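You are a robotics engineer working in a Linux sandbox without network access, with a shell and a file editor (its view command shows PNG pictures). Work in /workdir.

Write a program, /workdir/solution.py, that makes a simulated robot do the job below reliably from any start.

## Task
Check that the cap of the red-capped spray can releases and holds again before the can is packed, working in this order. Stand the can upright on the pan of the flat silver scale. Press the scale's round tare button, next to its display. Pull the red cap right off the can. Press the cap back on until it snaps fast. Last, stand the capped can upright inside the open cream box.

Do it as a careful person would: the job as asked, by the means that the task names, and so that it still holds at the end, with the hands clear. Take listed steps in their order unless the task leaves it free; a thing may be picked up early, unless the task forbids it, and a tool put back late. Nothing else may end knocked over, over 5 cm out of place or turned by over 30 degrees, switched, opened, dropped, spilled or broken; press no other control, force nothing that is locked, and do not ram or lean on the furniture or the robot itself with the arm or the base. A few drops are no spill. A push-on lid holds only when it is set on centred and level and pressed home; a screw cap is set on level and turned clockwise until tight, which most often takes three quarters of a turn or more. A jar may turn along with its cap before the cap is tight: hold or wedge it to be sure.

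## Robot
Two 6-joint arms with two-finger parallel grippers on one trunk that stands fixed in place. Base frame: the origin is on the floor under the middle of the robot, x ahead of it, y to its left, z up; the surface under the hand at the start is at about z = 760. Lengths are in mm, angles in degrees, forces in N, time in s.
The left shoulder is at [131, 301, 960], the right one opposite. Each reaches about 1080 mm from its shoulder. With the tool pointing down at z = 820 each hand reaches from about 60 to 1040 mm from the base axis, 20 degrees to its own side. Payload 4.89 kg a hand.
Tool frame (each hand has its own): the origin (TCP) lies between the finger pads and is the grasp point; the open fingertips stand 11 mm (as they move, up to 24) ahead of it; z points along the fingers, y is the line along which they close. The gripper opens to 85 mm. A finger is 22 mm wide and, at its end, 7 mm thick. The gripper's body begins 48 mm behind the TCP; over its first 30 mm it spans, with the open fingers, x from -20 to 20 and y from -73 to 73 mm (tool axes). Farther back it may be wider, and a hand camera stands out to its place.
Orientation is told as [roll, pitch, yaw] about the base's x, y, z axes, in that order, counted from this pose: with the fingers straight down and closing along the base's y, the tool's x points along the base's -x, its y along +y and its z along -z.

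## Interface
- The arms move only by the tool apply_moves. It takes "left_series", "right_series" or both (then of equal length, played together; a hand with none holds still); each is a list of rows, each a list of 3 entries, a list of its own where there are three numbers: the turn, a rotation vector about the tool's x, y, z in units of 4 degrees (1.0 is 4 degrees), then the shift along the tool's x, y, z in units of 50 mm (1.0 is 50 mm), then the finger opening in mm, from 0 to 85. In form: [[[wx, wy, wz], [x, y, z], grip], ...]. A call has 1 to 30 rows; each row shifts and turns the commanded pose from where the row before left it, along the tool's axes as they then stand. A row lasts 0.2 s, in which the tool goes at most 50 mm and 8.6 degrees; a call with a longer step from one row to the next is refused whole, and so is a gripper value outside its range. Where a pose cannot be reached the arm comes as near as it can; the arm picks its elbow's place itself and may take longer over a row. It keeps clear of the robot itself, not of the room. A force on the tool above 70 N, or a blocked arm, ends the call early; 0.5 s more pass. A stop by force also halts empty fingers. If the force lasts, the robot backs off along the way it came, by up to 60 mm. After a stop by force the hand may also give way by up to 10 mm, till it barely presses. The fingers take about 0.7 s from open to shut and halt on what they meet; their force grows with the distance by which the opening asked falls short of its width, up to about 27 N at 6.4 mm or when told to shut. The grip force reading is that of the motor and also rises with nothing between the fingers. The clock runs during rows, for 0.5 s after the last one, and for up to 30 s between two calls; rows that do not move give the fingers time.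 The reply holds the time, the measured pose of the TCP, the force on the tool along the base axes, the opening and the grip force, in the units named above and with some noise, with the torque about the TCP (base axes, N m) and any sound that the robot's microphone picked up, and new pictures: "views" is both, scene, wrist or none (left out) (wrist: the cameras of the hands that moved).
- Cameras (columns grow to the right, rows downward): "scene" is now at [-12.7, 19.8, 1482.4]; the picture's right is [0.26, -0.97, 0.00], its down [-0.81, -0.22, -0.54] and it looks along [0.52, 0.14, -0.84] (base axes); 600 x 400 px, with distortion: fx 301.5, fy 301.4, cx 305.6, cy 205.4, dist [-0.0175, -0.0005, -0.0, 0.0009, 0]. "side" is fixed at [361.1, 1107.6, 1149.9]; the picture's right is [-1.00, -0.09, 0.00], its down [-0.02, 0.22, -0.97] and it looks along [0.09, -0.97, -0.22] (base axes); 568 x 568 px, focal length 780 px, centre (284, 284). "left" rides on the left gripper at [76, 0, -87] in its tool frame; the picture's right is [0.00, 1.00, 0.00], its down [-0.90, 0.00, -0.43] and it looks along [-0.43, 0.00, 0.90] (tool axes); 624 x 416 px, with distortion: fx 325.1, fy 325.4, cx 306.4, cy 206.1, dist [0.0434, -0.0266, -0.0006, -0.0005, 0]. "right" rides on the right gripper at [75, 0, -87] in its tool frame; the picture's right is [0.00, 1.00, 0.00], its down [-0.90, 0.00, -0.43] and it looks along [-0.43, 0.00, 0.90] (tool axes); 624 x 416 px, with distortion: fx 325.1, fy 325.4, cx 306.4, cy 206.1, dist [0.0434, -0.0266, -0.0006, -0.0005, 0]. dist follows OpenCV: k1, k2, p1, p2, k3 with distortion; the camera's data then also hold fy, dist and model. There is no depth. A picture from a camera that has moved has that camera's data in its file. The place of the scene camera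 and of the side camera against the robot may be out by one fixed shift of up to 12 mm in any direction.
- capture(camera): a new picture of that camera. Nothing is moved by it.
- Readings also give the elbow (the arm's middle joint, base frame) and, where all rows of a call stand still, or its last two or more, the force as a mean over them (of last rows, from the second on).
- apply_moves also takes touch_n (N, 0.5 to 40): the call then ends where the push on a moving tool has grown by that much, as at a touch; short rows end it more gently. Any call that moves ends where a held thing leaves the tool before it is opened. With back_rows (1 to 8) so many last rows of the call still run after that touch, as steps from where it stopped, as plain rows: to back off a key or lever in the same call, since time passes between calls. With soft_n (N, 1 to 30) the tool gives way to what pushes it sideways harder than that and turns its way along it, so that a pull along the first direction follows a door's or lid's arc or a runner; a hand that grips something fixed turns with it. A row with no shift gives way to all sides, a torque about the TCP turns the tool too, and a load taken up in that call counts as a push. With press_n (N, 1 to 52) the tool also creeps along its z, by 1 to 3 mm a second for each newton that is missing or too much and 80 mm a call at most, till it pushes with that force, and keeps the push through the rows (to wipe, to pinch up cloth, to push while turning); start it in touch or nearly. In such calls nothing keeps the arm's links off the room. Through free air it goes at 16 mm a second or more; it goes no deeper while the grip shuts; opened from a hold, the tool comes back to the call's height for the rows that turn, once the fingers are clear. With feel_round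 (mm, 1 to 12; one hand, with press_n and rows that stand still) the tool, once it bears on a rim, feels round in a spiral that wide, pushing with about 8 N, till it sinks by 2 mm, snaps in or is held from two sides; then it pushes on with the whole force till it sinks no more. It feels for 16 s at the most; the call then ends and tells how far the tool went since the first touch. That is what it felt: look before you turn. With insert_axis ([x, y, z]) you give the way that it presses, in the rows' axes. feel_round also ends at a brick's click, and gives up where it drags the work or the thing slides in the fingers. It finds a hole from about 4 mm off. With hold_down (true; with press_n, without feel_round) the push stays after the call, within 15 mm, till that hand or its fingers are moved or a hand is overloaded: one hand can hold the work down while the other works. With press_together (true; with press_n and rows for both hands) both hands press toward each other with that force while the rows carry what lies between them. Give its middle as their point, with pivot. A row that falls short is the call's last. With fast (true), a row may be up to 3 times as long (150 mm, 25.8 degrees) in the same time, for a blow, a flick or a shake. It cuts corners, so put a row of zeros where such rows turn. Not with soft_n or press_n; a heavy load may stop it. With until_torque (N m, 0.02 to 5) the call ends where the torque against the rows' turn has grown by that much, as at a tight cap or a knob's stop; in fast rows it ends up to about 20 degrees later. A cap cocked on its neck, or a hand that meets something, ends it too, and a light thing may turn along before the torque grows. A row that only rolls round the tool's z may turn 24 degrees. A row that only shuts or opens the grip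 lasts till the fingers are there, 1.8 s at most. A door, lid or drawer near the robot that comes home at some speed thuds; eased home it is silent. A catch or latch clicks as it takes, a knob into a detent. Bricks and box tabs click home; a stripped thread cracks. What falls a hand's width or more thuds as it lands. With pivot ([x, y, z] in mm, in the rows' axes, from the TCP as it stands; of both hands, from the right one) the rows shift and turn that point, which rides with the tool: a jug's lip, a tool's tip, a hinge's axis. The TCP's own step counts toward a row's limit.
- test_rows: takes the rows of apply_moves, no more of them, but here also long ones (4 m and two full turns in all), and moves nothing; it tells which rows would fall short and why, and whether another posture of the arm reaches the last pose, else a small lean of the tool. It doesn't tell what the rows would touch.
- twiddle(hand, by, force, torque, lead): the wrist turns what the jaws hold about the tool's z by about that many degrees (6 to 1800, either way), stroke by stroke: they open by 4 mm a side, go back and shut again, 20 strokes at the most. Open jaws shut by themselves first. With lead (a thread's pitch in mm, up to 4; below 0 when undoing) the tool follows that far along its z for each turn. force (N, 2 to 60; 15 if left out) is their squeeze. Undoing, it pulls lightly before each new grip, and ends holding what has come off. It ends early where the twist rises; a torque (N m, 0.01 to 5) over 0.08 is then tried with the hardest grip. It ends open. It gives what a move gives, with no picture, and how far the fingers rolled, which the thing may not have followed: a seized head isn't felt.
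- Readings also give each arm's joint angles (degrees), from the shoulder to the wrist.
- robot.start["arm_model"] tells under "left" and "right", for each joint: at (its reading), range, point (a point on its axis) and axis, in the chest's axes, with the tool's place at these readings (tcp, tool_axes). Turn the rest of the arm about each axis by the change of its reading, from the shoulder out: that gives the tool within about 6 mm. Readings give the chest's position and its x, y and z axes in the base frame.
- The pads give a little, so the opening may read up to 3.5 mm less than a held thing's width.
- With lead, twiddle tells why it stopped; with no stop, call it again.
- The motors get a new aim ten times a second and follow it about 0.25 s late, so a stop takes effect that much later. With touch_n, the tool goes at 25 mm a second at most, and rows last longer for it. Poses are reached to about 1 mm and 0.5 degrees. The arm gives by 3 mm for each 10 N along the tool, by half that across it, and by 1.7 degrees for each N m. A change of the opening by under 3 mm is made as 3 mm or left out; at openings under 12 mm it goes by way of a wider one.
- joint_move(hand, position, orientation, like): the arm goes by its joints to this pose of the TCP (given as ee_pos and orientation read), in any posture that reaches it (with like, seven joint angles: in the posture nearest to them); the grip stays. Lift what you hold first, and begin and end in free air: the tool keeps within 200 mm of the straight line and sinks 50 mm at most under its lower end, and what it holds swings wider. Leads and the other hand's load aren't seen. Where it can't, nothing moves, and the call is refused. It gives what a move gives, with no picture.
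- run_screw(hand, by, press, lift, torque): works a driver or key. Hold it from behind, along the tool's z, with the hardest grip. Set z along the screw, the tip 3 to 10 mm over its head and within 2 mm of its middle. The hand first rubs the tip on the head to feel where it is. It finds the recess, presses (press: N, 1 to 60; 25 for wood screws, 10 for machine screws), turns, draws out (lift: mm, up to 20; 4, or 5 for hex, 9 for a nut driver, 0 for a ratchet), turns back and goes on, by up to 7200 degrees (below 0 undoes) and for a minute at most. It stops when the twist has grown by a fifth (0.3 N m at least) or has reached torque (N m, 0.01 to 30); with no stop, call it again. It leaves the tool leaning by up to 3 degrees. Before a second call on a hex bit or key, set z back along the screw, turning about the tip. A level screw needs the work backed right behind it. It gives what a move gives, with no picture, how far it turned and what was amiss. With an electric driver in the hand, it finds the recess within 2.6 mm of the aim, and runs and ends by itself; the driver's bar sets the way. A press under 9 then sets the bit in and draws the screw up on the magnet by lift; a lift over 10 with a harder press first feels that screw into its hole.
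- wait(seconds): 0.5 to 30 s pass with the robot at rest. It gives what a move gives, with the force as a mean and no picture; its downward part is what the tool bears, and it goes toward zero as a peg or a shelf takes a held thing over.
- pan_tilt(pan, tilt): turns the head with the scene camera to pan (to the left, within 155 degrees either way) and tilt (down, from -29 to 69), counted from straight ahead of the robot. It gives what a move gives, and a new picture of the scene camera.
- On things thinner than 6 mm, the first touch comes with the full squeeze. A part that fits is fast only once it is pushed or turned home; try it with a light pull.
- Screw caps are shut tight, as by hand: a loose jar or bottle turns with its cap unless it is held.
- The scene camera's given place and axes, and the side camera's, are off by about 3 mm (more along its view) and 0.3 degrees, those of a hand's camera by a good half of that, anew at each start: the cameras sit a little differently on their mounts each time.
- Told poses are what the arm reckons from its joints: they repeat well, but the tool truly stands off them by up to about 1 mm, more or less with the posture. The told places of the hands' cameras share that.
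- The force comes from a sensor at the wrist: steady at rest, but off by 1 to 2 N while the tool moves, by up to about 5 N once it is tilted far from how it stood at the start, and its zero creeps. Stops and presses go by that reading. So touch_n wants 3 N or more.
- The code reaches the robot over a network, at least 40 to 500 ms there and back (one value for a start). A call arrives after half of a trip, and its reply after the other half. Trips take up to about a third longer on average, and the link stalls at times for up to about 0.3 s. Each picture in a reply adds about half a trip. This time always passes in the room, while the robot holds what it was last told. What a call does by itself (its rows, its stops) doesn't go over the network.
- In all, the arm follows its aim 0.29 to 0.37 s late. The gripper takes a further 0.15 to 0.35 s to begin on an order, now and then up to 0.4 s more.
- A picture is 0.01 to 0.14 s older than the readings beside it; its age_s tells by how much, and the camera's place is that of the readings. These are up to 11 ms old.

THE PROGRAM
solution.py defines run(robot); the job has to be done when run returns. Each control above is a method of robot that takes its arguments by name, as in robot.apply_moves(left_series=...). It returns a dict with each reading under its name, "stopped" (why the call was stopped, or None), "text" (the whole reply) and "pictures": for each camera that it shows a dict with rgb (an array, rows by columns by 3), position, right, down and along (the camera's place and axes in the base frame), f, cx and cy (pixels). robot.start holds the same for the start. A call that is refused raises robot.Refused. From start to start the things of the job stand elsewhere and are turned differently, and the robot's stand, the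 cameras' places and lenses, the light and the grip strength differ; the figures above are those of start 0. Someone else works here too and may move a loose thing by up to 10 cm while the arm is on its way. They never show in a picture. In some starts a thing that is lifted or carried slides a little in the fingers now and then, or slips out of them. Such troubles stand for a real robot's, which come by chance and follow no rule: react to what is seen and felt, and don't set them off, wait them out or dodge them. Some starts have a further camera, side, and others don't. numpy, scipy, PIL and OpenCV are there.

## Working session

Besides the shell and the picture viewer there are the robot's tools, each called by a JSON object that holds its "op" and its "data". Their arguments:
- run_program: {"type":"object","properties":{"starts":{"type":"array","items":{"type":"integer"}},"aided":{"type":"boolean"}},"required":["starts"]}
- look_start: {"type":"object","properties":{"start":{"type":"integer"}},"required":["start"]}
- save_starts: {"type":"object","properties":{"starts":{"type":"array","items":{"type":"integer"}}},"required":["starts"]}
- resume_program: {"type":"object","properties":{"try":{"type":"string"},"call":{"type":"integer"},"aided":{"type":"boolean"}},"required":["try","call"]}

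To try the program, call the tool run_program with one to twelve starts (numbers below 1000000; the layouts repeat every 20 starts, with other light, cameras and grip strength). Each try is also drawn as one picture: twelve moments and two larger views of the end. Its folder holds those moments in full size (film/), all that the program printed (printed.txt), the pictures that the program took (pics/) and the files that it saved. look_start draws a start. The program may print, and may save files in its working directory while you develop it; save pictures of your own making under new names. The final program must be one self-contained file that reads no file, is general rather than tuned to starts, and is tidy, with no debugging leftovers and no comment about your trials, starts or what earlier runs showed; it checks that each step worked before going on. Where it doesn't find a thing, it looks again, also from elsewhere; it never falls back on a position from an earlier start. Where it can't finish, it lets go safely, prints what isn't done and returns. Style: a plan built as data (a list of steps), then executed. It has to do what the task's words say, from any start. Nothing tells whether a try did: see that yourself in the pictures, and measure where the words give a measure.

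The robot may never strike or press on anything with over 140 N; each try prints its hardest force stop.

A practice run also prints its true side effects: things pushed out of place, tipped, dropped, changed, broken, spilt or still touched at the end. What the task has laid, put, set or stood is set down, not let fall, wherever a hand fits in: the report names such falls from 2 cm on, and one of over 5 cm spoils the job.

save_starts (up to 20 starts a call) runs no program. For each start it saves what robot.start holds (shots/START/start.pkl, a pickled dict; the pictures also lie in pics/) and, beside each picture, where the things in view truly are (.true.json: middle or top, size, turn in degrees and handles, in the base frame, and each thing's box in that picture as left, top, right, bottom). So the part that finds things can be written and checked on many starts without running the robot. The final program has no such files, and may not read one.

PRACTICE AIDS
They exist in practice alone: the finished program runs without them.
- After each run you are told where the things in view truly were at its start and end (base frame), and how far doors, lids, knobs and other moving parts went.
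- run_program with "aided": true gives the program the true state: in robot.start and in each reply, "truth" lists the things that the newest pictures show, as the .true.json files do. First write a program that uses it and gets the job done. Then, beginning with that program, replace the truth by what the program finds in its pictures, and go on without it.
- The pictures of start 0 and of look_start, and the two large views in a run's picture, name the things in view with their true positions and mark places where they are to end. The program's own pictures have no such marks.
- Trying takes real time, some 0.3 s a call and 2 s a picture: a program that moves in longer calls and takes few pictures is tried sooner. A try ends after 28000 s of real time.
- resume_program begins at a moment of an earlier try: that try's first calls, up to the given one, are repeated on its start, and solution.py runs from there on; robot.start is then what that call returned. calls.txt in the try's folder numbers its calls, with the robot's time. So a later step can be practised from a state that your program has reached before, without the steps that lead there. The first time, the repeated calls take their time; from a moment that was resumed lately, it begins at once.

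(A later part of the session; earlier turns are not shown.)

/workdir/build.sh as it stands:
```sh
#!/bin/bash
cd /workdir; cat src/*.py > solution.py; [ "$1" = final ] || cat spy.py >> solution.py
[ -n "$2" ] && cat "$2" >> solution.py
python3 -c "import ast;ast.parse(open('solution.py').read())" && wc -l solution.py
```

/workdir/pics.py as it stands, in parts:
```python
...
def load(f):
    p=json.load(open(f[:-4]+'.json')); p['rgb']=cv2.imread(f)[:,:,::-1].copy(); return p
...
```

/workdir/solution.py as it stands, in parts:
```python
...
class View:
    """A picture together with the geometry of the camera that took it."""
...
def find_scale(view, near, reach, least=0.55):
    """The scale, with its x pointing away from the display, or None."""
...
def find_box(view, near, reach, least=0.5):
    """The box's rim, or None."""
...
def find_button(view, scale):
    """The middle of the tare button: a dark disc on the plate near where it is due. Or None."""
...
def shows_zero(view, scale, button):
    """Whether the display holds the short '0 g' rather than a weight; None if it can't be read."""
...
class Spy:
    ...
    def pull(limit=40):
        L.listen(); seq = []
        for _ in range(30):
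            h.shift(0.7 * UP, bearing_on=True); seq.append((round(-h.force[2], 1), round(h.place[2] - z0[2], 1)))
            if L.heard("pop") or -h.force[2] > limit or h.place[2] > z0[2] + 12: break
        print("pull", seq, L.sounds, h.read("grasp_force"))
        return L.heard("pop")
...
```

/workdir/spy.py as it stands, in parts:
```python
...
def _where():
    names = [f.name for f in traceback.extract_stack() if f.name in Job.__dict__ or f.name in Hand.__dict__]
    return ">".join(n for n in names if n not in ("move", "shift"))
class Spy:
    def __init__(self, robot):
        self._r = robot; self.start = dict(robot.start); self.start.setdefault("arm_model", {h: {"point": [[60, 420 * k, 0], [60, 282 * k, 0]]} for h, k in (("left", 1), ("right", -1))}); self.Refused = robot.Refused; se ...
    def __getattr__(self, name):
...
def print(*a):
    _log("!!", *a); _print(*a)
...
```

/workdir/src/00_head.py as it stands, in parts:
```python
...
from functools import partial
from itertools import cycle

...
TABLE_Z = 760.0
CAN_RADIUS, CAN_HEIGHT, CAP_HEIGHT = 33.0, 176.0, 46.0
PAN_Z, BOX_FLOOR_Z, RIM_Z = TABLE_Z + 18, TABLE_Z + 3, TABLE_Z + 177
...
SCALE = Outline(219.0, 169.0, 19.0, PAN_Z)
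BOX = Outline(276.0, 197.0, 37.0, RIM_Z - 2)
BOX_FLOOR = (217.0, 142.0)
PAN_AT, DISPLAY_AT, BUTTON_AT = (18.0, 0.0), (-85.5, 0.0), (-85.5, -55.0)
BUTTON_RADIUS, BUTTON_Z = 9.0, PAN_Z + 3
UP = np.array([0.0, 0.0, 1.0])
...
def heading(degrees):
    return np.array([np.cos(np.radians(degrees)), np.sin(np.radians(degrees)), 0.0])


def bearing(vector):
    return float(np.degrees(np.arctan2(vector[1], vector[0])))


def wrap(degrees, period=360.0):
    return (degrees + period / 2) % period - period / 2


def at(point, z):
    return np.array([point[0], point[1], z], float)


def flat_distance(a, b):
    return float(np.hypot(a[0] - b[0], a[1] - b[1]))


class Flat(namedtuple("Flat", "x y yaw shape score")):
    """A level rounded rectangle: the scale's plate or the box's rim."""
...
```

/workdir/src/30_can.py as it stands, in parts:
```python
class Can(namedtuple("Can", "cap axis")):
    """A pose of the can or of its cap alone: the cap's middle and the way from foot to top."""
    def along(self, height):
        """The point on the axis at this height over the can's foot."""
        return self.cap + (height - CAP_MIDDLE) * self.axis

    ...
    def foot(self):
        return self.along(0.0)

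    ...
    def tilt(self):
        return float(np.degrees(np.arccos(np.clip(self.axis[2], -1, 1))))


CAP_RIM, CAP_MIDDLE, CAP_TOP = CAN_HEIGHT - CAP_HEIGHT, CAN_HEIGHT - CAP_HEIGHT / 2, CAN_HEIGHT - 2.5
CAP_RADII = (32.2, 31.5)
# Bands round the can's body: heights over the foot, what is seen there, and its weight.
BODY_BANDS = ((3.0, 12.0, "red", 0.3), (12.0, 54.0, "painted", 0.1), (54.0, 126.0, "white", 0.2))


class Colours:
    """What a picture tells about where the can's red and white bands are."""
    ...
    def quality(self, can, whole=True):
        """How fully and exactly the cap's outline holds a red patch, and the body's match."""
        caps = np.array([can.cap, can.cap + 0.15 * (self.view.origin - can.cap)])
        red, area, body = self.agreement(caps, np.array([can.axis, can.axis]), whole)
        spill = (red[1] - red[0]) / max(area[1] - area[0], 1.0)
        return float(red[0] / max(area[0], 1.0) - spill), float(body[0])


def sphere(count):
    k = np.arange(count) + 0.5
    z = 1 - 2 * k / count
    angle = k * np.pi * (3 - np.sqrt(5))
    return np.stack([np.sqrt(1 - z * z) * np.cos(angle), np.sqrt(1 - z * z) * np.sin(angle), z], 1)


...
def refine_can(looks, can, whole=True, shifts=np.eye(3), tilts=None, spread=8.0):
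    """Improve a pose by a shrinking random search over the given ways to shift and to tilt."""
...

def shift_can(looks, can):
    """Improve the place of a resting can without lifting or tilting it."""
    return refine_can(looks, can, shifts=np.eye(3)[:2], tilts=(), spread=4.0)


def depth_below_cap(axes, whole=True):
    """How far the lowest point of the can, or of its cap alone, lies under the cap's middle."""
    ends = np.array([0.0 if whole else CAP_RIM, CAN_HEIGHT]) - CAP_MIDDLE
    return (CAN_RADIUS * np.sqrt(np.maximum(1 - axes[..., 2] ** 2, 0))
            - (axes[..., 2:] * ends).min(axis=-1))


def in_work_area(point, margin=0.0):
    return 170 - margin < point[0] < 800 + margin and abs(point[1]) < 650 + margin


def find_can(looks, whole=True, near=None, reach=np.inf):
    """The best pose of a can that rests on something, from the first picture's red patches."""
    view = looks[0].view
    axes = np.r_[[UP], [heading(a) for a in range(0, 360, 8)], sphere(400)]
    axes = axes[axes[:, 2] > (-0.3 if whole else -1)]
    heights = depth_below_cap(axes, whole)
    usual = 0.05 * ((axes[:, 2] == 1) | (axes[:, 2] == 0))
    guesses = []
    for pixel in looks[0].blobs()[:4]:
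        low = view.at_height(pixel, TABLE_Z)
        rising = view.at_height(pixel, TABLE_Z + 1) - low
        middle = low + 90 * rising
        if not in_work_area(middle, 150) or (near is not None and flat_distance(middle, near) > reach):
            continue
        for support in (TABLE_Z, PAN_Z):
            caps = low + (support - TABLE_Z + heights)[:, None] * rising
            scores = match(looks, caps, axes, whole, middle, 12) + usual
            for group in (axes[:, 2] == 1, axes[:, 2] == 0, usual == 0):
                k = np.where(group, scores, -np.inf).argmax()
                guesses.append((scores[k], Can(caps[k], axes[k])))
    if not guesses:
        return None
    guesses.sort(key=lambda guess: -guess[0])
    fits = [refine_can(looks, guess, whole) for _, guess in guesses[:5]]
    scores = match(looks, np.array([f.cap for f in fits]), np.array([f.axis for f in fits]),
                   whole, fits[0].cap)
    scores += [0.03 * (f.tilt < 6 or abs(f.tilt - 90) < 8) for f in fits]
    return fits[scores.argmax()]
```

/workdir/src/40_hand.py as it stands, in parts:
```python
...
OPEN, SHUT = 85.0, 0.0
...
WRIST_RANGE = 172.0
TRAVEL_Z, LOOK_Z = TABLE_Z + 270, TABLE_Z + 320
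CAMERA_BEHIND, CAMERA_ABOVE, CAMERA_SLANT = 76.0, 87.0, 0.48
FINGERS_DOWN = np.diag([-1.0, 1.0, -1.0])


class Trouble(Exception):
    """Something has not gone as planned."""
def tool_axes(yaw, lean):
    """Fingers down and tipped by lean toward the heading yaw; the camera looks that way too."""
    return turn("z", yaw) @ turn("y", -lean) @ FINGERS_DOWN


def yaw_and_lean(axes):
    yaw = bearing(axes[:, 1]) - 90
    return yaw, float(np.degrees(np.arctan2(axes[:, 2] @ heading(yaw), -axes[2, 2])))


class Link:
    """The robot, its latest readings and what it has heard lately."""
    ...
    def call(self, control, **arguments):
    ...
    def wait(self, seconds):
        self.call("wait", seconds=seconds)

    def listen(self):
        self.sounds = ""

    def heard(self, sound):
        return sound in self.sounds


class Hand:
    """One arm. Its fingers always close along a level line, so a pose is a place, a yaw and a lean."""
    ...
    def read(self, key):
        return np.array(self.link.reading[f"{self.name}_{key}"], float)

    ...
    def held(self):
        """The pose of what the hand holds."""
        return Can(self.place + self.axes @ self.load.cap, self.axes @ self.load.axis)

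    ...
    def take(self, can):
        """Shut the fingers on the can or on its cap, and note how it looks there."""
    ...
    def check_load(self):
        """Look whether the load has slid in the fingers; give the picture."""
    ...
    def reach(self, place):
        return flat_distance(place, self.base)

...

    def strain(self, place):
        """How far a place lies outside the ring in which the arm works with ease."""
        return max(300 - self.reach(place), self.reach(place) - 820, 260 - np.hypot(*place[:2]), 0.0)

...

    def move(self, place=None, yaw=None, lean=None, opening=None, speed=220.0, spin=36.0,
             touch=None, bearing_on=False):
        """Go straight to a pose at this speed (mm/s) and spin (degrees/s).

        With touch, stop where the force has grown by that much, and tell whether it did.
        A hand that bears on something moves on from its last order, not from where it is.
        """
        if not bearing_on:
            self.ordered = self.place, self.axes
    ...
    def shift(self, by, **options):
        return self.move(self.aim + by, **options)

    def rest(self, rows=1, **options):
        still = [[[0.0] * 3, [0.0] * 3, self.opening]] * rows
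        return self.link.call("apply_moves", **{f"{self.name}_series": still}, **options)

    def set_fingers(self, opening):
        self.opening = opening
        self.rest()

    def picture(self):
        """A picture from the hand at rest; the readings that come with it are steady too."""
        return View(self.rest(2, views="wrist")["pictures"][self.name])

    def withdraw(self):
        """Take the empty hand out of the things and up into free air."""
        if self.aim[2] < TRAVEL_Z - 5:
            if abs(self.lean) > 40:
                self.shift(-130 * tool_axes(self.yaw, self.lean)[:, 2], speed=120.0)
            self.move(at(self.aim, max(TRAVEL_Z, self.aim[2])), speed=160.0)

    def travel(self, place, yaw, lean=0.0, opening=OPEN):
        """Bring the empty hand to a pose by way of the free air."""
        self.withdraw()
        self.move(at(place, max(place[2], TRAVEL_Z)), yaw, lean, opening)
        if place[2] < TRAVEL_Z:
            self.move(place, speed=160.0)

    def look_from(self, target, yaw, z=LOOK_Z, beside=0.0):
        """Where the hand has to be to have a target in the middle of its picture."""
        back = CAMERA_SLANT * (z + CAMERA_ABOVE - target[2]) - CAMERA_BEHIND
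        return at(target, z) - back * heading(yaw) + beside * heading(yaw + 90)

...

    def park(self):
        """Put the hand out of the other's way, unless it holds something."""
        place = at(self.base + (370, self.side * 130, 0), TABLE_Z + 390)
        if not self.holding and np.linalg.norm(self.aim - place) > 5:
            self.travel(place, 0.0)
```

{"op": "resume_program", "data": {"try": "runs/009_start10", "call": 54, "aided": true}}

```text
start 10: the program ran to its end; ended at 272 s after 85 calls; force stops 0; side effects: lubricant is still touched; lubricant/cap is still touched; picture: runs/011_start10/film.png
truly, at the start (base frame, mm): penetrating oil can middle [239.0, -156.0, 841.0], turned -86.0 degrees; kitchen scale pan top [518.0, 220.0, 778.0], turned -90.0 degrees; kitchen scale tare button middle [414.0, 165.0, 779.0], slid to -0.0 (shut 0.0, open 2.0); A-marked box top [563.0, -287.0, 763.0], turned 162.0 degrees; A-marked box front latch middle [697.0, -331.0, 911.0], turned to 165.0 degrees (shut 0.0, open 165.0); grey latch tongue middle [706.0, -334.0, 904.0], turned to 0.0 degrees (shut 0.0, open 20.0); A-marked box middle [563.0, -287.0, 848.0], turned 162.0 degrees; A-marked box rear latch middle [429.0, -243.0, 911.0], turned to 165.0 degrees (shut 0.0, open 165.0); kitchen scale middle [500.0, 220.0, 769.0], turned -90.0 degrees; grey latch tongue middle [420.0, -240.0, 904.0], turned to 0.0 degrees (shut 0.0, open 20.0); collar grip middle [846.0, -512.0, 802.0], turned to -0.0 degrees (shut 0.0, open 40.0); collar grip middle [831.0, -483.0, 775.0], turned to -0.0 degrees (shut 0.0, open 40.0); spring collar middle [826.0, -520.0, 791.0], turned 163.0 degrees; loading pin middle [840.0, 220.0, 855.0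], turned -70.0 degrees; spring collar middle [827.0, -507.0, 771.0], turned -134.0 degrees; collar grip middle [810.0, -601.0, 775.0], turned to -0.0 degrees (shut 0.0, open 40.0)
truly, at the end (base frame, mm): penetrating oil can middle [517.0, 221.0, 859.0], turned -12.0 degrees; kitchen scale pan top [518.0, 220.0, 778.0], turned -90.0 degrees; kitchen scale tare button middle [414.0, 165.0, 779.0], slid to -0.0 (shut 0.0, open 2.0); lid middle [517.0, 221.0, 937.0], turned -12.0 degrees; kitchen scale middle [500.0, 220.0, 769.0], turned -90.0 degrees; loading pin middle [840.0, 220.0, 855.0], turned -70.0 degrees
truly, parts that move: kitchen scale tare button slides from 0 (shut) to 2 (open) mm: -0 at the start, -0 to 1.5 on the way, -0 at the end; A-marked box front latch turns from 0 (shut) to 165 (open) degrees: 165 at the start, 165 to 165 on the way, 165 at the end; grey latch tongue turns from 0 (shut) to 20 (open) degrees: 0 at the start, 0 to 0 on the way, 0 at the end; A-marked box rear latch turns from 0 (shut) to 165 (open) degrees: 165 at the start, 165 to 165 on the way, 165 at the end; grey latch tongue turns from 0 (shut) to 20 (open) degrees: 0 at the start, 0 to 0 on the way, 0 at the end; collar grip turns from 0 (shut) to 40 (open) degrees: -0 at the start, -0 to -0 on the way, -0 at the end; collar grip turns from 0 (shut) to 40 (open) degrees: -0 at the start, -0 to -0 on the way, -0 at the end; collar grip turns from 0 (shut) to 40 (open) degrees: -0 at the start, -0 to -0 on the way, -0 at the end
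pull [(np.float64(0.2), np.float64(0.1)), (np.float64(3.4), np.float64(0.1)), (np.float64(3.5), np.float64(0.1)), (np.float64(4.8), np.float64(0.4)), (np.float64(0.6), np.float64(2.0))] heard: pop 43.3
snap at [-1.5 -1.4 12.1] [517.8 223.8 928.2] heard: snap
pull [(np.float64(0.1), np.float64(1.7)), (np.float64(2.3), np.float64(1.8)), (np.float64(0.4), np.float64(3.9))] heard: pop 44.0
snap at [-2.4 -0.4 11.9] [517.8 224.1 929.8] heard: snap
pull [(np.float64(0.7), np.float64(0.1)), (np.float64(2.5), np.float64(0.4)), (np.float64(3.7), np.float64(0.6)), (np.float64(6.3), np.float64(0.9)), (np.float64(7.0), np.float64(1.1)), (np.float64(6.9), np.float64(1.1)), (np.float64(9.0), np.float64(1.8))]  43.5
rock 1 heard: pop [([-0.1, 0.3, -0.4], [-0.03, -0.01, 0.01], 66.0)]
snap at [-2.4 -2.7 13.6] [517.6 223.2 928.2] heard: snap
pull [(np.float64(1.9), np.float64(0.7)), (np.float64(2.7), np.float64(0.8)), (np.float64(3.3), np.float64(0.9)), (np.float64(5.6), np.float64(1.6)), (np.float64(6.5), np.float64(1.8)), (np.float64(8.8), np.float64(2.1))]  43.7
rock 2 heard: pop [([0.3, 0.0, -0.7], [0.01, 0.05, 0.0], 66.0)]
snap at [-3.3 -0.1 11.5] [517.5 223.3 928.6] heard: snap
pull [(np.float64(0.1), np.float64(-0.1)), (np.float64(3.2), np.float64(0.0)), (np.float64(5.5), np.float64(0.3)), (np.float64(6.5), np.float64(0.4)), (np.float64(8.8), np.float64(0.8)), (np.float64(9.2), np.float64(1.0)), (np.float64(11.6), np.float64(1.4)), (np.float64(12.2), np.float64(1.6)), (np.float64(1.0), np.float64(6.1))] heard: pop 9.4
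```

```bash
cd /workdir && cp -r src src_v1 && python3 - <<'E'
p='src/00_head.py'; s=open(p).read()
s=s.replace("from itertools import cycle","from itertools import cycle, product")
s=s.replace("BOX_FLOOR = (217.0, 142.0)\n","BOX_LIP, BOX_TAPER = 10.0, 18.0\n")
open(p,'w').write(s)

p='src/30_can.py'; s=open(p).read()
s=s.replace('''        return float(np.degrees(np.arccos(np.clip(self.axis[2], -1, 1))))
''','''        return float(np.degrees(np.arccos(np.clip(self.axis[2], -1, 1))))

    def gap(self, points, whole=True):
        """How far points lie outside the can, or outside its cap alone."""
        height = (points - self.foot) @ self.axis
        radius = np.linalg.norm(points - self.foot - height[:, None] * self.axis, axis=1)
        return np.max([radius - CAN_RADIUS, height - CAN_HEIGHT,
                       (0.0 if whole else CAP_RIM) - height], axis=0)
''')
s=s.replace('''def shift_can(looks, can):
    """Improve the place of a resting can without lifting or tilting it."""
    return refine_can(looks, can, shifts=np.eye(3)[:2], tilts=(), spread=4.0)''','''def shift_can(looks, can, whole=True):
    """Improve the place of a resting can without lifting or tilting it."""
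    return refine_can(looks, can, whole, shifts=np.eye(3)[:2], tilts=(), spread=4.0)''')
s=s.replace('''def find_can(looks, whole=True, near=None, reach=np.inf):
    """The best pose of a can that rests on something, from the first picture's red patches."""''','''def find_can(looks, whole=True, near=None, reach=np.inf):
    """The best pose of a resting can or lone cap, from the first picture's red patches."""''')
s=s.replace("axes = axes[axes[:, 2] > (-0.3 if whole else -1)]","axes = axes[axes[:, 2] > (-0.3 if whole else -0.01)]")
s=s.replace("for support in (TABLE_Z, PAN_Z):","for support in (TABLE_Z, PAN_Z) if whole else (TABLE_Z, PAN_Z, PAN_Z + CAP_RIM - 8):")
open(p,'w').write(s)

p='src/40_hand.py'; s=open(p).read()
s=s.replace('''CAMERA_BEHIND, CAMERA_ABOVE, CAMERA_SLANT = 76.0, 87.0, 0.48
FINGERS_DOWN = np.diag([-1.0, 1.0, -1.0])
''','''TOOL_LENGTH, WRIST_LINK, WRIST_RADIUS, ARM_LENGTH = 242.0, 100.0, 60.0, 790.0
FINGERS_DOWN = np.diag([-1.0, 1.0, -1.0])
CAMERA_AT, CAMERA_SIGHT = np.array([76.0, 0.0, -87.0]), np.array([-0.43, 0.0, 0.9])
# The open gripper as blocks in the tool's frame: fingertips, knuckles, palm, camera and shaft.
GRIPPER = np.array([[(-11, 43, -20), (11, 50, 18)], [(-11, -50, -20), (11, -43, 18)],
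                    [(-15, 43, -48), (15, 64, -20)], [(-15, -64, -48), (15, -43, -20)],
                    [(-20, -73, -78), (20, 73, -48)], [(55, -22, -112), (95, 22, -75)],
                    [(-40, -45, -280), (40, 45, -78)]], float)
GRIPPER_POINTS = np.array([point for block in GRIPPER for point in product(
    *(np.linspace(low, high, int((high - low) / 25) + 2) for low, high in block.T))])
''')
s=s.replace('''def yaw_and_lean(axes):''','''def slope(axis, yaw):
    """How far an axis is tipped from the vertical toward the heading yaw."""
    return float(np.degrees(np.arctan2(axis @ heading(yaw), axis[2])))


def yaw_and_lean(axes):''')
s=s.replace("return yaw, float(np.degrees(np.arctan2(axes[:, 2] @ heading(yaw), -axes[2, 2])))","return yaw, -slope(-axes[:, 2], yaw)")
a=s.index("    def strain(self, place):"); b=s.index("    def move(self")
s=s[:a]+'''    def arm_heading(self, place):
        """The way the arm points while its wrist is over a place."""
        offset = np.arcsin(self.wrist_offset / max(self.reach(place), self.wrist_offset))
        return self.outward(place) + self.side * np.degrees(offset)

    def wrist(self, place, axes):
        """The wrist's two joints at a pose of the tool, and how far they are from lining up (0 to 1)."""
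        outer = place - TOOL_LENGTH * axes[:, 2]
        link = np.cross(axes[:, 2], heading(self.arm_heading(outer) + 90))
        bend = max(np.linalg.norm(link), 1e-6)
        return outer, outer - WRIST_LINK * link / bend, bend

    def strain(self, place, yaw, lean=0.0):
        """How far a pose lies outside those that the arm takes with ease."""
        outer, inner, bend = self.wrist(place, tool_axes(yaw, lean))
        stretch = np.sqrt(max(np.sum((inner - self.base) ** 2) - self.wrist_offset ** 2, 0.0))
        return max(stretch - ARM_LENGTH, 300 - self.reach(outer), 260 - np.hypot(*outer[:2]),
                   200 * (0.45 - bend), 0.0)

    def reachable_yaw(self, yaw, place):
        """The nearest yaw within the wrist's range, counted on from the way the arm points."""
        middle = self.arm_heading(place)
        return middle + np.clip(wrap(yaw - middle), -WRIST_RANGE, WRIST_RANGE)

    def gap(self, points):
        """How far points lie outside the gripper."""
        local = ((points - self.place) @ self.axes)[:, None]
        return np.maximum(GRIPPER[:, 0] - local, local - GRIPPER[:, 1]).max(axis=2).min(axis=1)

'''+s[b:]
s=s.replace("if abs(self.lean) > 40:","if self.lean < -75:")
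a=s.index("    def look_from("); b=s.index("    def park(")
s=s[:a]+'''    def look_from(self, target, yaw, z=LOOK_Z, beside=0.0, lean=0.0):
        """Where the hand has to be to have a target in the middle of its picture."""
        camera, sight = np.array([CAMERA_AT, CAMERA_SIGHT]) @ tool_axes(yaw, lean).T
        place = target + sight * (z + camera[2] - target[2]) / sight[2] - camera
        return place + beside * heading(yaw + 90)

    def look_at(self, target, z=LOOK_Z, besides=(0.0,), lean=0.0):
        """Pictures of a target, with the yaw nearest to straight out that the arm takes with ease."""
        def effort(swing):
            yaw = self.outward(target) + swing
            return abs(swing) / 10 + sum(
                self.strain(self.look_from(target, yaw, z, beside, lean), yaw, lean) for beside in besides)

        yaw, views = self.outward(target) + min(range(-150, 151, 15), key=effort), []
        for beside in besides:
            self.travel(self.look_from(target, yaw, z, beside, lean), yaw, lean)
            views.append(self.picture())
        return views

'''+s[b:]
open(p,'w').write(s)
E
cat > src/50_job.py <<'E'


# ---------------------------------------------------------------- the job

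WORK_MIDDLE, WORK_REACH, MOVED_REACH = (500.0, 0.0), 600.0, 130.0
HEAD_POSES = ((0, 55), (25, 50), (-25, 50), (0, 68))
CAP_GRIP, BODY_GRIP, LEAST_HOLD = CAN_HEIGHT - 26, 82.0, 10.0
SIDE_YAW, SIDE_LEAN, STEEP_LEAN = 75.0, -85.0, -22.0
CARRY_SPEED, CLEARANCE, APPROACH = 120.0, 50.0, 75.0
SHUT_TIP = 23.5
CAP_LIFT, MOST_PUSH, LIGHT_PULL, CAN_WEIGHT = 75.0, 52.0, 2.0, 3.0

Grip = namedtuple("Grip", "effort hand place yaw lean")


class Bench:
    """The two hands and what they know of the things on the worktop.

    While the cap is off, `can` is the pose of the cap alone and `bare` that of the can under it.
    """

    def __init__(self, robot):
        self.link = Link(robot)
        self.left, self.right = Hand(self.link, "left"), Hand(self.link, "right")
        self.scale = self.box = self.can = self.bare = None
        self.overviews = cycle(self.ways_to_look())

    @property
    def whole(self):
        return self.bare is None

    def other(self, hand):
        return self.right if hand is self.left else self.left

    def hand_for(self, hand, place):
        """This hand, or the other one if the place is too far for it; the idle one makes way."""
        hand = hand if hand.reach(place) < 900 else self.other(hand)
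        self.other(hand).park()
        return hand

    # ------------------------------------------------------------ finding things

    def ways_to_look(self):
        """Ways to take a picture of the worktop."""
        def scene():
            return View(self.link.call("capture", camera="scene")["pictures"]["scene"])

        def into_box():
            if not self.box:
                return scene()
            hand = self.hand_for(self.right, self.box.middle)
            return hand.look_at(self.box.middle, RIM_Z + 200, lean=STEEP_LEAN)[0]

        def head(pan, tilt):
            self.right.park()
            self.left.park()
            return View(self.link.call("pan_tilt", pan=pan, tilt=tilt)["pictures"]["scene"])

        def wrist(hand, target):
            return self.hand_for(hand, target).look_at(target, TABLE_Z + 420)[0]

        ways = [scene] + [partial(head, *pose) for pose in HEAD_POSES]
        ways.insert(2, into_box)
        return ways + [partial(wrist, hand, np.array([x, y * hand.side, TABLE_Z]))
                       for hand in (self.left, self.right)
                       for x, y in ((480, 400), (620, 100), (300, 100))]

    def survey(self):
        """Look round until the scale, the box and the can all have a rough place."""
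        for _ in range(14):
            if self.scale and self.box and self.can:
                return
            view = next(self.overviews)()
            self.scale = self.scale or find_scale(view, WORK_MIDDLE, WORK_REACH)
            self.box = self.box or find_box(view, WORK_MIDDLE, WORK_REACH)
            self.can = self.can or self.make_out([Colours(view)], 0.4)
        missing = [name for name in ("scale", "box", "can") if not getattr(self, name)]
        if missing:
            raise Trouble("not found: " + ", ".join(missing))

    def look_at_scale(self):
        self.right.park()
        hand, scale = self.left, self.scale
        hand.travel(hand.look_from(scale.middle, scale.yaw, TRAVEL_Z), scale.yaw)
        self.scale = find_scale(hand.picture(), scale.middle, MOVED_REACH, 0.6)
        if not self.scale:
            raise Trouble("the scale is not where it was seen")

    def look_at_box(self):
        view = self.hand_for(self.right, self.box.middle).look_at(self.box.middle, RIM_Z + 260)[0]
        self.box = find_box(view, self.box.middle, MOVED_REACH)
        if not self.box:
            raise Trouble("the box is not where it was seen")

    def make_out(self, looks, least, **where):
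        """The pose of the can, or of its lone cap, if all pictures show it clearly enough."""
        can = find_can(looks, self.whole, **where)
        return can if can and all(look.quality(can, self.whole)[0] > least for look in looks) else None

    def at_rest(self, looks, can):
        """Sharpen a pose that is nearly upright or nearly flat by setting it on its support."""
        if can.tilt < 9 or can.tilt > 171:
            axis = UP
        elif abs(can.tilt - 90) < (4 if self.whole else 12):
            axis = heading(bearing(can.axis))
        else:
            return can if self.whole or can.tilt < 90 else Can(can.cap, -can.axis)
        z = self.support(self.middle_of(can)) + depth_below_cap(axis, self.whole)
        return shift_can(looks, Can(at(can.cap, can.cap[2] if self.on_can(can) else z), axis), self.whole)

    def locate_can(self, hand):
        """Find the exact pose of the can, or of its lone cap, in two pictures from a hand."""
        for attempt in range(4):
            if not self.on_can(self.can):
                self.let_go(self.left)
            self.survey()
            target, self.can = self.middle_of(self.can), None
            target[2] = min(target[2], PAN_Z + (110 if self.whole else CAP_MIDDLE))
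            lean = STEEP_LEAN * (attempt > 0 and self.box.gap(target) < 80)
            views = self.hand_for(hand, target).look_at(target, besides=(60, -60), lean=lean)
            looks = [Colours(view) for view in reversed(views)]
            if can := self.make_out(looks, 0.6, near=target, reach=350):
                self.can = self.at_rest(looks, can)
                if flat_distance(self.middle_of(can), target) < 70:
                    return self.can
            for look in looks:
                self.can = self.can or self.make_out([look], 0.6, near=target, reach=350)
        raise Trouble("the can could not be made out")

    def confirm_can(self, hand):
        """Check from where the hand is now that the can has not moved."""
        look = Colours(hand.picture())
        can = shift_can([look], self.can, self.whole)
        moved = can.cap - self.can.cap
        if (look.quality(can, self.whole)[0] < 0.5
                or np.linalg.norm(moved - (moved @ can.axis) * can.axis / 2) > 10):
            raise Trouble("the can is not where it was seen")

    def middle_of(self, can):
        return can.along(BODY_GRIP if self.whole else CAP_MIDDLE)

    def on_can(self, cap):
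        """Whether a lone cap is up at the top of the can."""
        return bool(cap and not self.whole and cap.cap[2] > PAN_Z + BODY_GRIP)

    def on_pan(self):
        return bool(self.can and self.can.tilt < 1
                    and flat_distance(self.can.foot, self.scale.point(PAN_AT)) < 35)

    def in_box(self, point):
        return self.box.gap(point) < -BOX_LIP

    def support(self, point):
        """The height of what a thing at this place stands on."""
        if self.scale.gap(point) < 0:
            return PAN_Z
        return BOX_FLOOR_Z if self.in_box(point) else TABLE_Z

    # ------------------------------------------------------------ finding room

    def clearance(self, hand, place, yaw, lean):
        """How far a hand that comes down to a pose stays from the ground, and from what stands on it."""
        axes = tool_axes(yaw, lean)
        joint = hand.wrist(place, axes)[1]
        points = np.r_[place + GRIPPER_POINTS @ axes.T, joint + WRIST_RADIUS * sphere(30)]
        ground = points[:, 2] - np.where(self.scale.gap(points) < 4, PAN_Z, TABLE_Z)
        points = np.concatenate([points + rise * UP for rise in range(0, 160, 30)])
        depth = np.clip((RIM_Z - points[:, 2]) / (RIM_Z - TABLE_Z), 0, 1)
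        wall = self.box.gap(points) + BOX_TAPER * depth
        wall = -wall - BOX_LIP if self.in_box(place) else wall - 5
        gaps = [np.maximum(wall, points[:, 2] - RIM_Z),
                np.maximum(work_area_margin(points), points[:, 2] - TRAVEL_Z)]
        if not self.whole:
            gaps.append(self.bare.gap(points))
        if self.other(hand).holding:
            gaps.append(self.other(hand).gap(points))
        return ground.min(), np.min(gaps)

    def turning(self, can, yaw):
        """The change of lean that brings the can upright; a cap on its head takes two such turns."""
        return 90.0 if can.tilt > 135 else slope(can.axis, yaw)

    def grips(self, hand):
        """The ways in which a hand has room to take the can, or its lone cap, and to set it upright."""
        can = self.can
        tipped = np.hypot(*can.axis[:2])
        outward = hand.outward(can.cap)
        yaws = bearing(can.axis) + np.array([0, 180]) if tipped else outward + np.arange(-165, 166, 15)
        heights = (BODY_GRIP, 100, 120, CAP_GRIP) if self.whole else (CAP_GRIP, CAP_MIDDLE, CAP_MIDDLE + 3)
        lowest = SIDE_LEAN - 3 if self.whole else -70
        for yaw, lean, height in product(yaws, range(-70, 36, 5), heights):
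            end = lean + self.turning(can, yaw)
            if not lowest <= end <= 35 or (self.whole and not tipped and height < CAP_GRIP):
                continue
            place = can.along(height)
            ground, room = self.clearance(hand, place, yaw, lean)
            own = can.gap(place + GRIPPER_POINTS @ tool_axes(yaw, lean).T, self.whole).min()
            strain = max(hand.strain(point, yaw, lean) for point in (place, at(place, TRAVEL_Z)))
            if min(ground, own - 3, room + 4) > 0 and strain < 28:
                lever = height - heights[0]
                yield Grip(strain + max(35 - room, 0) + max(6 - ground, 0) + lever * (0.1 + tipped / 3)
                           + abs(wrap(yaw - outward)) / 20 + abs(lean) / 8 + abs(end) / 20,
                           hand, place, yaw, lean)

    def free_spot(self, hand, lean):
        """A place on the worktop within reach of both hands, and a yaw to put a thing down there."""
        def merit(option):
            place, yaw = option
            room = min(self.clearance(hand, place, yaw, lean)[1], self.box.gap(place) - 60,
                       self.scale.gap(place) - 30, 70)
            return (room - hand.strain(place, yaw, lean) - hand.strain(at(place, TRAVEL_Z), yaw, hand.lean)
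                    - self.other(hand).strain(place, 0.0) - flat_distance(place, hand.aim) / 30)

        z = TABLE_Z + (BODY_GRIP if self.whole else CAN_RADIUS)
        places = [np.array([x, y, z]) for x, y in product(range(280, 690, 40), range(-280, 290, 40))]
        return max(((place, hand.outward(place) + swing) for place in places
                    for swing in (-45, 0, 45)), key=merit)

    def route(self, start, end):
        """Level waypoints along which a can that hangs low keeps off the box."""
        def room(a, b):
            return self.box.gap(np.linspace(a[:2], b[:2], 25)).min()

        least = min(CAN_RADIUS + 35, room(start, start) - 1, room(end, end) - 1)
        if room(start, end) >= least:
            return [end]
        corners = [at((x, y), end[2]) for x in range(220, 740, 25) for y in range(-500, 500, 25)]
        corners = [c for c in corners if min(room(start, c), room(c, end)) >= least]
        if not corners:
            raise Trouble("there is no way round the box")
        return [min(corners, key=lambda c: flat_distance(start, c) + flat_distance(c, end)), end]

    # ------------------------------------------------------------ taking and putting

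    def grasp(self, *hands):
        """Close the best suited hand on the can, or on its lone cap; give that hand."""
        grips = [grip for hand in hands for grip in self.grips(hand)]
        if not grips:
            self.roll_clear()
            raise Trouble("the fingers had no room beside the can")
        _, hand, place, yaw, lean = min(grips, key=lambda grip: grip.effort)
        self.other(hand).park()
        hand.travel(place + APPROACH * UP, yaw, lean)
        self.confirm_can(hand)
        if hand.move(place, touch=6):
            raise Trouble(f"the {hand.name} hand met something on its way down")
        self.confirm_can(hand)
        hand.take(self.can)
        return hand

    def lift(self, hand):
        """Lift what a hand has just taken, and check that it comes along."""
        hand.shift((PAN_Z + CLEARANCE - self.support(hand.aim)) * UP, speed=60.0)
        self.check_grip(hand)

    def check_grip(self, hand):
        """Look at the held can; put it down again if it hangs by the very tips of the fingers."""
        hand.check_load()
        self.can = hand.held
        if (hand.place - self.can.foot) @ self.can.axis > CAN_HEIGHT - LEAST_HOLD:
            self.let_go(hand)
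            raise Trouble("the can has slid in the fingers")

    def carry(self, hand, place, yaw=None, lean=None, **options):
        """Move a loaded hand, and keep track of where its load was last."""
        try:
            return hand.move(place, yaw, lean, **{"speed": CARRY_SPEED, **options})
        finally:
            self.can = hand.held

    def hold_at(self, hand, point, yaw=None, height=0.0, **options):
        """Move the load, upright, until the point at this height over the can's foot is there."""
        yaw = hand.reachable_yaw(hand.yaw if yaw is None else yaw, point)
        lean = slope(FINGERS_DOWN @ hand.load.axis, 0.0)
        return self.carry(hand, point - tool_axes(yaw, lean) @ hand.load.along(height), yaw, lean, **options)

    def set_down(self, hand, foot):
        """Lower the held can until it bears on what is at this point, and let go."""
        touched = (self.hold_at(hand, foot + 12 * UP, touch=5)
                   or self.hold_at(hand, foot - 15 * UP, touch=4, speed=8.0))
        if touched:
            hand.check_load()
        if not touched or hand.held.foot[2] > foot[2] + 12:
            self.hold_at(hand, at(foot, hand.held.foot[2] + CLEARANCE))
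            raise Trouble("the can did not come to rest where it should")
        hand.set_fingers(OPEN)
        hand.withdraw()

    def let_go(self, hand):
        """Lower what a hand holds until something bears it, then open and withdraw."""
        if hand.holding:
            hand.move(at(hand.aim, TABLE_Z + 10), touch=4, speed=15.0)
            hand.set_fingers(OPEN)
        hand.withdraw()

    def fetch(self, hand):
        """Close a hand on the cap from above, after standing up again whatever has fallen."""
        for _ in range(5):
            last = self.can
            can = self.locate_can(hand)
            if not (self.whole or self.on_can(can)):
                self.can = can = self.top_of_cap(can, last)
            within = can.tilt < (50 if self.on_can(can) else 1) and any(self.grips(hand))
            if within and not (hand is self.left and self.in_box(can.cap)):
                return self.grasp(hand)
            self.stand_up()
        raise Trouble("the can could not be stood up")

    # ------------------------------------------------------------ when something has fallen

    def top_of_cap(self, cap, last):
        """Tell a fallen cap's top from its mouth: by a fingertip, or by how it was laid down."""
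        if cap.tilt > 1:
            return Can(cap.cap, cap.axis * (-1 if last and last.axis @ cap.axis < 0 else 1))
        hand, top = self.hand_for(self.right, cap.cap), cap.along(CAN_HEIGHT + SHUT_TIP)
        hand.travel(top + 20 * UP, hand.outward(top), opening=SHUT)
        closed = hand.move(top - 14 * UP, touch=3, speed=10.0)
        hand.withdraw()
        return Can(cap.cap, UP if closed else -UP)

    def stand_up(self):
        """Pick up a fallen can or cap, turn it toward upright and put it down in the open."""
        self.let_go(self.left)
        hand = self.grasp(self.left, self.right)
        lean = hand.lean + self.turning(self.can, hand.yaw)
        hang = np.linalg.norm(hand.load.foot) if self.whole else CAN_RADIUS
        self.lift(hand)
        place, yaw = self.free_spot(hand, lean)
        in_the_open = self.whole and self.box.gap(np.linspace(hand.aim, place, 25)).min() > 125
        level = (PAN_Z if in_the_open else RIM_Z) + CLEARANCE + hang
        try:
            self.carry(hand, at(hand.aim, level))
            self.carry(hand, at(place, level), yaw)
            self.carry(hand, hand.aim, yaw, lean)
            self.carry(hand, at(place, TABLE_Z + CLEARANCE + hang))
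        finally:
            self.let_go(hand)

    def roll_clear(self):
        """Roll a lying can a little way from the box's wall with a fingertip."""
        middle = self.middle_of(self.can)
        across = heading(bearing(self.can.axis) + 90)
        if self.in_box(middle):
            way = across * np.clip((self.box.middle - middle) @ across, -20, 20)
        else:
            way = across * 20 * np.sign(self.box.gap(middle + across) - self.box.gap(middle - across))
        hand = self.hand_for(self.right, middle)
        top = middle + (CAN_RADIUS + SHUT_TIP) * UP - way / 2
        hand.travel(top + 30 * UP, bearing(-way), 0.0 if self.in_box(middle) else 20.0, SHUT)
        if hand.move(top - 12 * UP, touch=4, speed=10.0):
            hand.shift(2 * way - UP, speed=20.0)
        hand.withdraw()

    def regroup(self):
        """After trouble: take the empty hands up and let things come to rest."""
        for hand in (self.right, self.left):
            if not hand.holding:
                hand.withdraw()
        self.link.wait(2.0)


class Job(Bench):
    """The steps of the work. Each checks its result and can be begun again after trouble."""

    def __init__(self, robot):
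        super().__init__(robot)
        self.seat = None
        self.cap_is_fast = False

    def stand_on_pan(self):
        hand = self.left
        if not hand.holding:
            self.survey()
            self.look_at_scale()
            self.lift(self.fetch(hand))
        spot = self.scale.point(PAN_AT)
        over = spot + CLEARANCE * UP
        if self.can.foot[2] < over[2] - 6:
            self.hold_at(hand, at(self.can.foot, over[2]))
        for point in self.route(self.can.foot, over):
            self.hold_at(hand, point, self.scale.yaw)
        self.check_grip(hand)
        self.set_down(hand, spot)
        self.locate_can(hand)
        if not self.on_pan():
            raise Trouble("the can does not stand on the pan")

    def press_tare(self):
        hand = self.left
        if not self.on_pan():
            self.stand_on_pan()
        above = at(self.scale.point(BUTTON_AT), BUTTON_Z + 70)
        hand.travel(above, self.scale.yaw, opening=SHUT)
        button = find_button(hand.picture(), self.scale)
        if button is None:
            self.look_at_scale()
            raise Trouble("the tare button is not where it is due")
        clicks = 0
        for force in (6, 12, 24, 40):
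            self.link.listen()
            hand.move(button + (SHUT_TIP + 7) * UP, speed=80.0)
            hand.move(button + (SHUT_TIP - 6 - force / 3) * UP, speed=4.0, touch=force)
            hand.move(above, self.scale.yaw, 0.0, speed=80.0)
            clicks += self.link.heard("click")
            self.link.wait(3.0)
            zero = shows_zero(hand.picture(), self.scale, button)
            if zero or clicks > (zero is False):
                return
        raise Trouble("the scale did not take the tare")

    def hold_body(self):
        """Take the can on the pan round its body, from the side, with the left hand."""
        hand = self.left
        if self.whole:
            self.locate_can(hand)
            if not self.on_pan():
                self.stand_on_pan()
        can = self.bare or self.can
        place = can.along(BODY_GRIP)
        hand.travel(place - 130 * tool_axes(SIDE_YAW, SIDE_LEAN)[:, 2], SIDE_YAW, SIDE_LEAN)
        if self.whole:
            self.confirm_can(hand)
        hand.move(place, speed=80.0)
        hand.take(can)

    def ease_sideways(self):
        """Let the right hand give way until it no longer pushes the held can aside."""
        hand = self.right
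        for _ in range(3):
            strain = (hand.force - hand.idle_force) * (1, 1, 0)
            if np.linalg.norm(strain) > 2.5:
                hand.shift(0.2 * strain, bearing_on=True)

    def pull_cap(self):
        hand = self.right
        if self.whole:
            if not self.left.holding:
                self.hold_body()
            self.can = self.left.held
            self.grasp(hand)
            self.ease_sideways()
            self.bare, self.seat = self.left.held, hand.held.cap
        elif not hand.holding:
            self.fetch(hand)
        start, lean = hand.place, hand.lean
        self.link.listen()
        for step in range(12):
            hand.shift(3.5 * UP, lean=lean + 1.5 * (-1) ** step * (step > 1), bearing_on=True)
            if self.link.heard("pop") or hand.place[2] > start[2] + 12:
                break
        if hand.weight > 5:
            hand.move(hand.place, bearing_on=True)
            hand.set_fingers(OPEN)
            raise Trouble("the cap slid in the fingers and stayed on")
        over = self.seat + CAP_LIFT * UP
        self.carry(hand, at(hand.aim, over[2]), speed=60.0)
        if not self.left.holding:
            self.hold_at(hand, over, hand.outward(over), CAP_MIDDLE)
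            self.hold_body()
        if Colours(self.left.picture()).quality(Can(self.seat, UP), whole=False)[0] > 0.4:
            raise Trouble("the cap is still on the can")

    def settle_cap(self):
        """Lower the held cap onto the can, giving way to the dome until it sits in the middle."""
        hand, seat = self.right, self.seat
        self.hold_at(hand, seat + CAP_LIFT * UP, hand.outward(seat), CAP_MIDDLE)
        hand.rest(2)
        hand.idle_force = hand.force
        self.hold_at(hand, seat + 25 * UP, height=CAP_MIDDLE, speed=60.0)
        hand.check_load()
        self.hold_at(hand, seat + 14 * UP, height=CAP_MIDDLE, speed=60.0)
        self.hold_at(hand, seat - 12 * UP, height=CAP_MIDDLE, speed=6.0, touch=3)
        for _ in range(14):
            push = hand.force - hand.idle_force
            if push[2] > 3 and np.linalg.norm(push[:2]) < 0.25 * push[2] + 0.5:
                break
            hand.shift(at(0.4 * push, -1.5 * (push[2] < 5)), bearing_on=True)

    def push_home(self):
        """Push ever harder until the cap snaps or the fingers slide; tell whether it snapped."""
        hand = self.right
        start = hand.place
        for _ in range(16):
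            if self.link.heard("snap") or -hand.weight > MOST_PUSH - 5 or hand.place[2] < start[2] - 6:
                break
            hand.shift(-3 * UP, bearing_on=True)
        hand.move(hand.place, bearing_on=True)
        return self.link.heard("snap")

    def push_with_fingertips(self):
        """Press on the cap's top, for a cap that needs more than the grip can give; then take it again."""
        hand = self.right
        top = self.seat + (CAP_HEIGHT / 2 + SHUT_TIP) * UP
        top -= SHUT_TIP * (tool_axes(hand.yaw, hand.lean)[:, 2] + UP)
        hand.set_fingers(OPEN)
        hand.move(top + 20 * UP, speed=80.0)
        hand.set_fingers(SHUT)
        hand.move(top - 12 * UP, speed=8.0, touch=4)
        snapped = self.push_home()
        hand.move(top + 20 * UP, speed=80.0)
        self.can = Can(self.seat, UP)
        if snapped:
            self.grasp(hand)
            self.ease_sideways()
        return snapped

    def cap_holds(self):
        """Try the cap with a light pull."""
        hand = self.right
        for _ in range(12):
            hand.shift(0.7 * UP, bearing_on=True)
            if hand.weight > LIGHT_PULL or self.link.heard("pop"):
                break
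        return hand.weight > LIGHT_PULL and not self.link.heard("pop")

    def press_cap(self):
        hand = self.right
        if not (hand.holding and self.left.holding):
            self.pull_cap()
        self.link.listen()
        self.settle_cap()
        self.cap_is_fast = (self.push_home() or self.push_with_fingertips()) and self.cap_holds()
        hand.set_fingers(OPEN)
        if not self.cap_is_fast:
            raise Trouble("the cap has not snapped fast")
        self.can, self.bare = self.left.held, None
        hand.withdraw()
        self.left.set_fingers(OPEN)
        self.left.withdraw()

    def pack(self):
        hand = self.right
        if not self.cap_is_fast:
            self.press_cap()
        if not hand.holding:
            self.survey()
            self.look_at_box()
            self.lift(self.fetch(hand))
            if hand.weight < CAN_WEIGHT / 2:
                self.cap_is_fast = np.linalg.norm(hand.load.cap - hand.taken.cap) > 8
                self.let_go(hand)
                raise Trouble("the can's weight did not come with its cap")
        if not (self.in_box(self.can.foot) and self.can.foot[2] < RIM_Z):
            self.lift_into_box(hand)
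        self.hold_at(hand, at(self.box.middle, BOX_FLOOR_Z + CLEARANCE))
        self.set_down(hand, at(self.box.middle, BOX_FLOOR_Z))
        can = self.locate_can(hand)
        self.look_at_box()
        if can.tilt > 1 or self.box.gap(can.foot) > -CAN_RADIUS:
            raise Trouble("the can does not stand in the box")
        hand.park()

    def lift_into_box(self, hand):
        """Carry the can low to the box, over its rim and a little way down into its middle."""
        over = RIM_Z + CLEARANCE
        if self.can.foot[2] < RIM_Z:
            way = np.linspace(self.can.foot, self.box.middle, 60)
            beside = way[max(np.argmax(self.box.gap(way) < CAN_RADIUS + 70) - 1, 0)]
            self.hold_at(hand, at(beside, PAN_Z + CLEARANCE))
            self.check_grip(hand)
        self.hold_at(hand, at(self.can.foot, over))
        for _ in range(4):
            yaw = hand.yaw + wrap(self.box.yaw + 90 - hand.yaw, 180)
            self.hold_at(hand, at(self.box.middle, over), yaw)
            seen = find_box(hand.check_load(), self.box.middle, MOVED_REACH, 0.25)
            if not seen or flat_distance(seen.middle, self.box.middle) < 15:
                break
            self.box = seen
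        if self.hold_at(hand, at(self.box.middle, RIM_Z - 15), touch=5):
            self.hold_at(hand, at(self.can.foot, over))
            raise Trouble("the can met something at the box's rim")


Step = namedtuple("Step", "words action tries")
PLAN = [
    Step("find the scale, the box and the can", Job.survey, 2),
    Step("stand the can on the scale's pan", Job.stand_on_pan, 12),
    Step("press the tare button", Job.press_tare, 6),
    Step("pull the cap off", Job.pull_cap, 10),
    Step("press the cap back on", Job.press_cap, 10),
    Step("stand the can in the box", Job.pack, 12),
]


def carry_out(job, step):
    """Try a step until it has worked; tell whether it did."""
    for attempt in range(step.tries):
        try:
            if attempt:
                job.regroup()
            step.action(job)
            return True
        except Trouble as trouble:
            print(f"{step.words}: {trouble}")
    return False


def run(robot):
    job = Job(robot)
    for number, step in enumerate(PLAN):
        if not carry_out(job, step):
            for hand in (job.right, job.left):
                with suppress(Trouble):
                    job.let_go(hand)
            print("Not done:", "; ".join(left.words for left in PLAN[number:]))
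            return
    print("Done: the capped can stands in the box.")
E
python3 - <<'E'
p='/workdir/src/30_can.py'; s=open(p).read()
s=s.replace('''def in_work_area(point, margin=0.0):
    return 170 - margin < point[0] < 800 + margin and abs(point[1]) < 650 + margin
''','''def work_area_margin(points):
    """How far points lie inside the free part of the worktop."""
    x, y = points[..., 0], points[..., 1]
    return np.minimum(np.minimum(x - 100, 800 - x), 680 - np.abs(y))
''')
s=s.replace("if not in_work_area(middle, 150) or (near","if work_area_margin(middle) < -120 or (near")
open(p,'w').write(s)
p='/workdir/spy.py'; s=open(p).read()
s=s.replace("f.name in Job.__dict__ or","f.name in Job.__dict__ or f.name in Bench.__dict__ or")
s=s.replace('''if n not in ("move", "shift"))''','''if n not in ("move", "shift", "carry", "rest"))''')
s=s.replace('''self.start.setdefault("arm_model", {h: {"point": [[60, 420 * k, 0], [60, 282 * k, 0]]} for h, k in (("left", 1), ("right", -1))});''','''self.start.setdefault("arm_model", {h: {"point": [[60, 420 * k, 0], [60, 282 * k, 0]]} for h, k in (("left", 1), ("right", -1))}); self.start.setdefault("chest position", [0, 0, 960]);''')
open(p,'w').write(s)
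E
./build.sh final; cat > t_grip.py <<'E'
import pickle,time,json,numpy as np
import solution as S
from solution import *
class R: pass
def job(k):
    r=R(); r.start=pickle.load(open(f'shots/{k}/start.pkl','rb')); j=Job(r)
    T={}
    import glob
    for f in glob.glob(f'shots/{k}/pics/*.true.json'):
        d=json.load(open(f)); d=d['things'] if isinstance(d,dict) else d
        for x in d: T[x['name']]=x
    b=T['A-marked box']; s=T['kitchen scale']; c=T['penetrating oil can']
    j.box=Flat(*(b.get('centre') or b['top'])[:2],b['yaw'],BOX,1); j.scale=Flat(*s['centre'][:2],0.0,SCALE,1)
    j.can=Can(at(c['centre'],913),UP); return j
def best(j,*hs):
    g=[x for h in hs for x in j.grips(h)]
    if not g: return None
    b=min(g,key=lambda x:x.effort); return f"{b.hand.name[0]} e{b.effort:.0f} yaw{b.yaw:.0f}({wrap(b.yaw-b.hand.outward(b.place)):.0f}) lean{b.lean} z{b.place[2]:.0f}"
if __name__=='__main__':
  for k in range(20):
    j=job(k); t=time.time(); a=best(j,j.left)
    j.can=Can(j.scale.point(PAN_AT)+CAP_MIDDLE*UP,UP); b=best(j,j.right)
    j.can=Can(at(j.box.middle,916),UP); c=best(j,j.right)
    j.can=Can(at(j.box.middle,796)+65*heading(j.box.yaw),heading(j.box.yaw)); d=best(j,j.left,j.right)
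    t1=time.time()-t; t=time.time()
    sp=[(np.round(p[:2]).tolist(),round(y)) for p,y in (j.free_spot(h,-85) for h in (j.left,j.right))]
    print(k,a,'|',b,'|',c,'|',d,'|',sp,f'{t1:.1f} {time.time()-t:.1f}')
E
python3 t_grip.py
```

```text
1394 solution.pyTraceback (most recent call last):
  File "/workdir/t_grip.py", line 21, in <module>
    j=job(k); t=time.time(); a=best(j,j.left)
  File "/workdir/t_grip.py", line 12, in job
    b=T['A-marked box']; s=T['kitchen scale']; c=T['penetrating oil can']
                           ~^^^^^^^^^^^^^^^^^
KeyError: 'kitchen scale'
```

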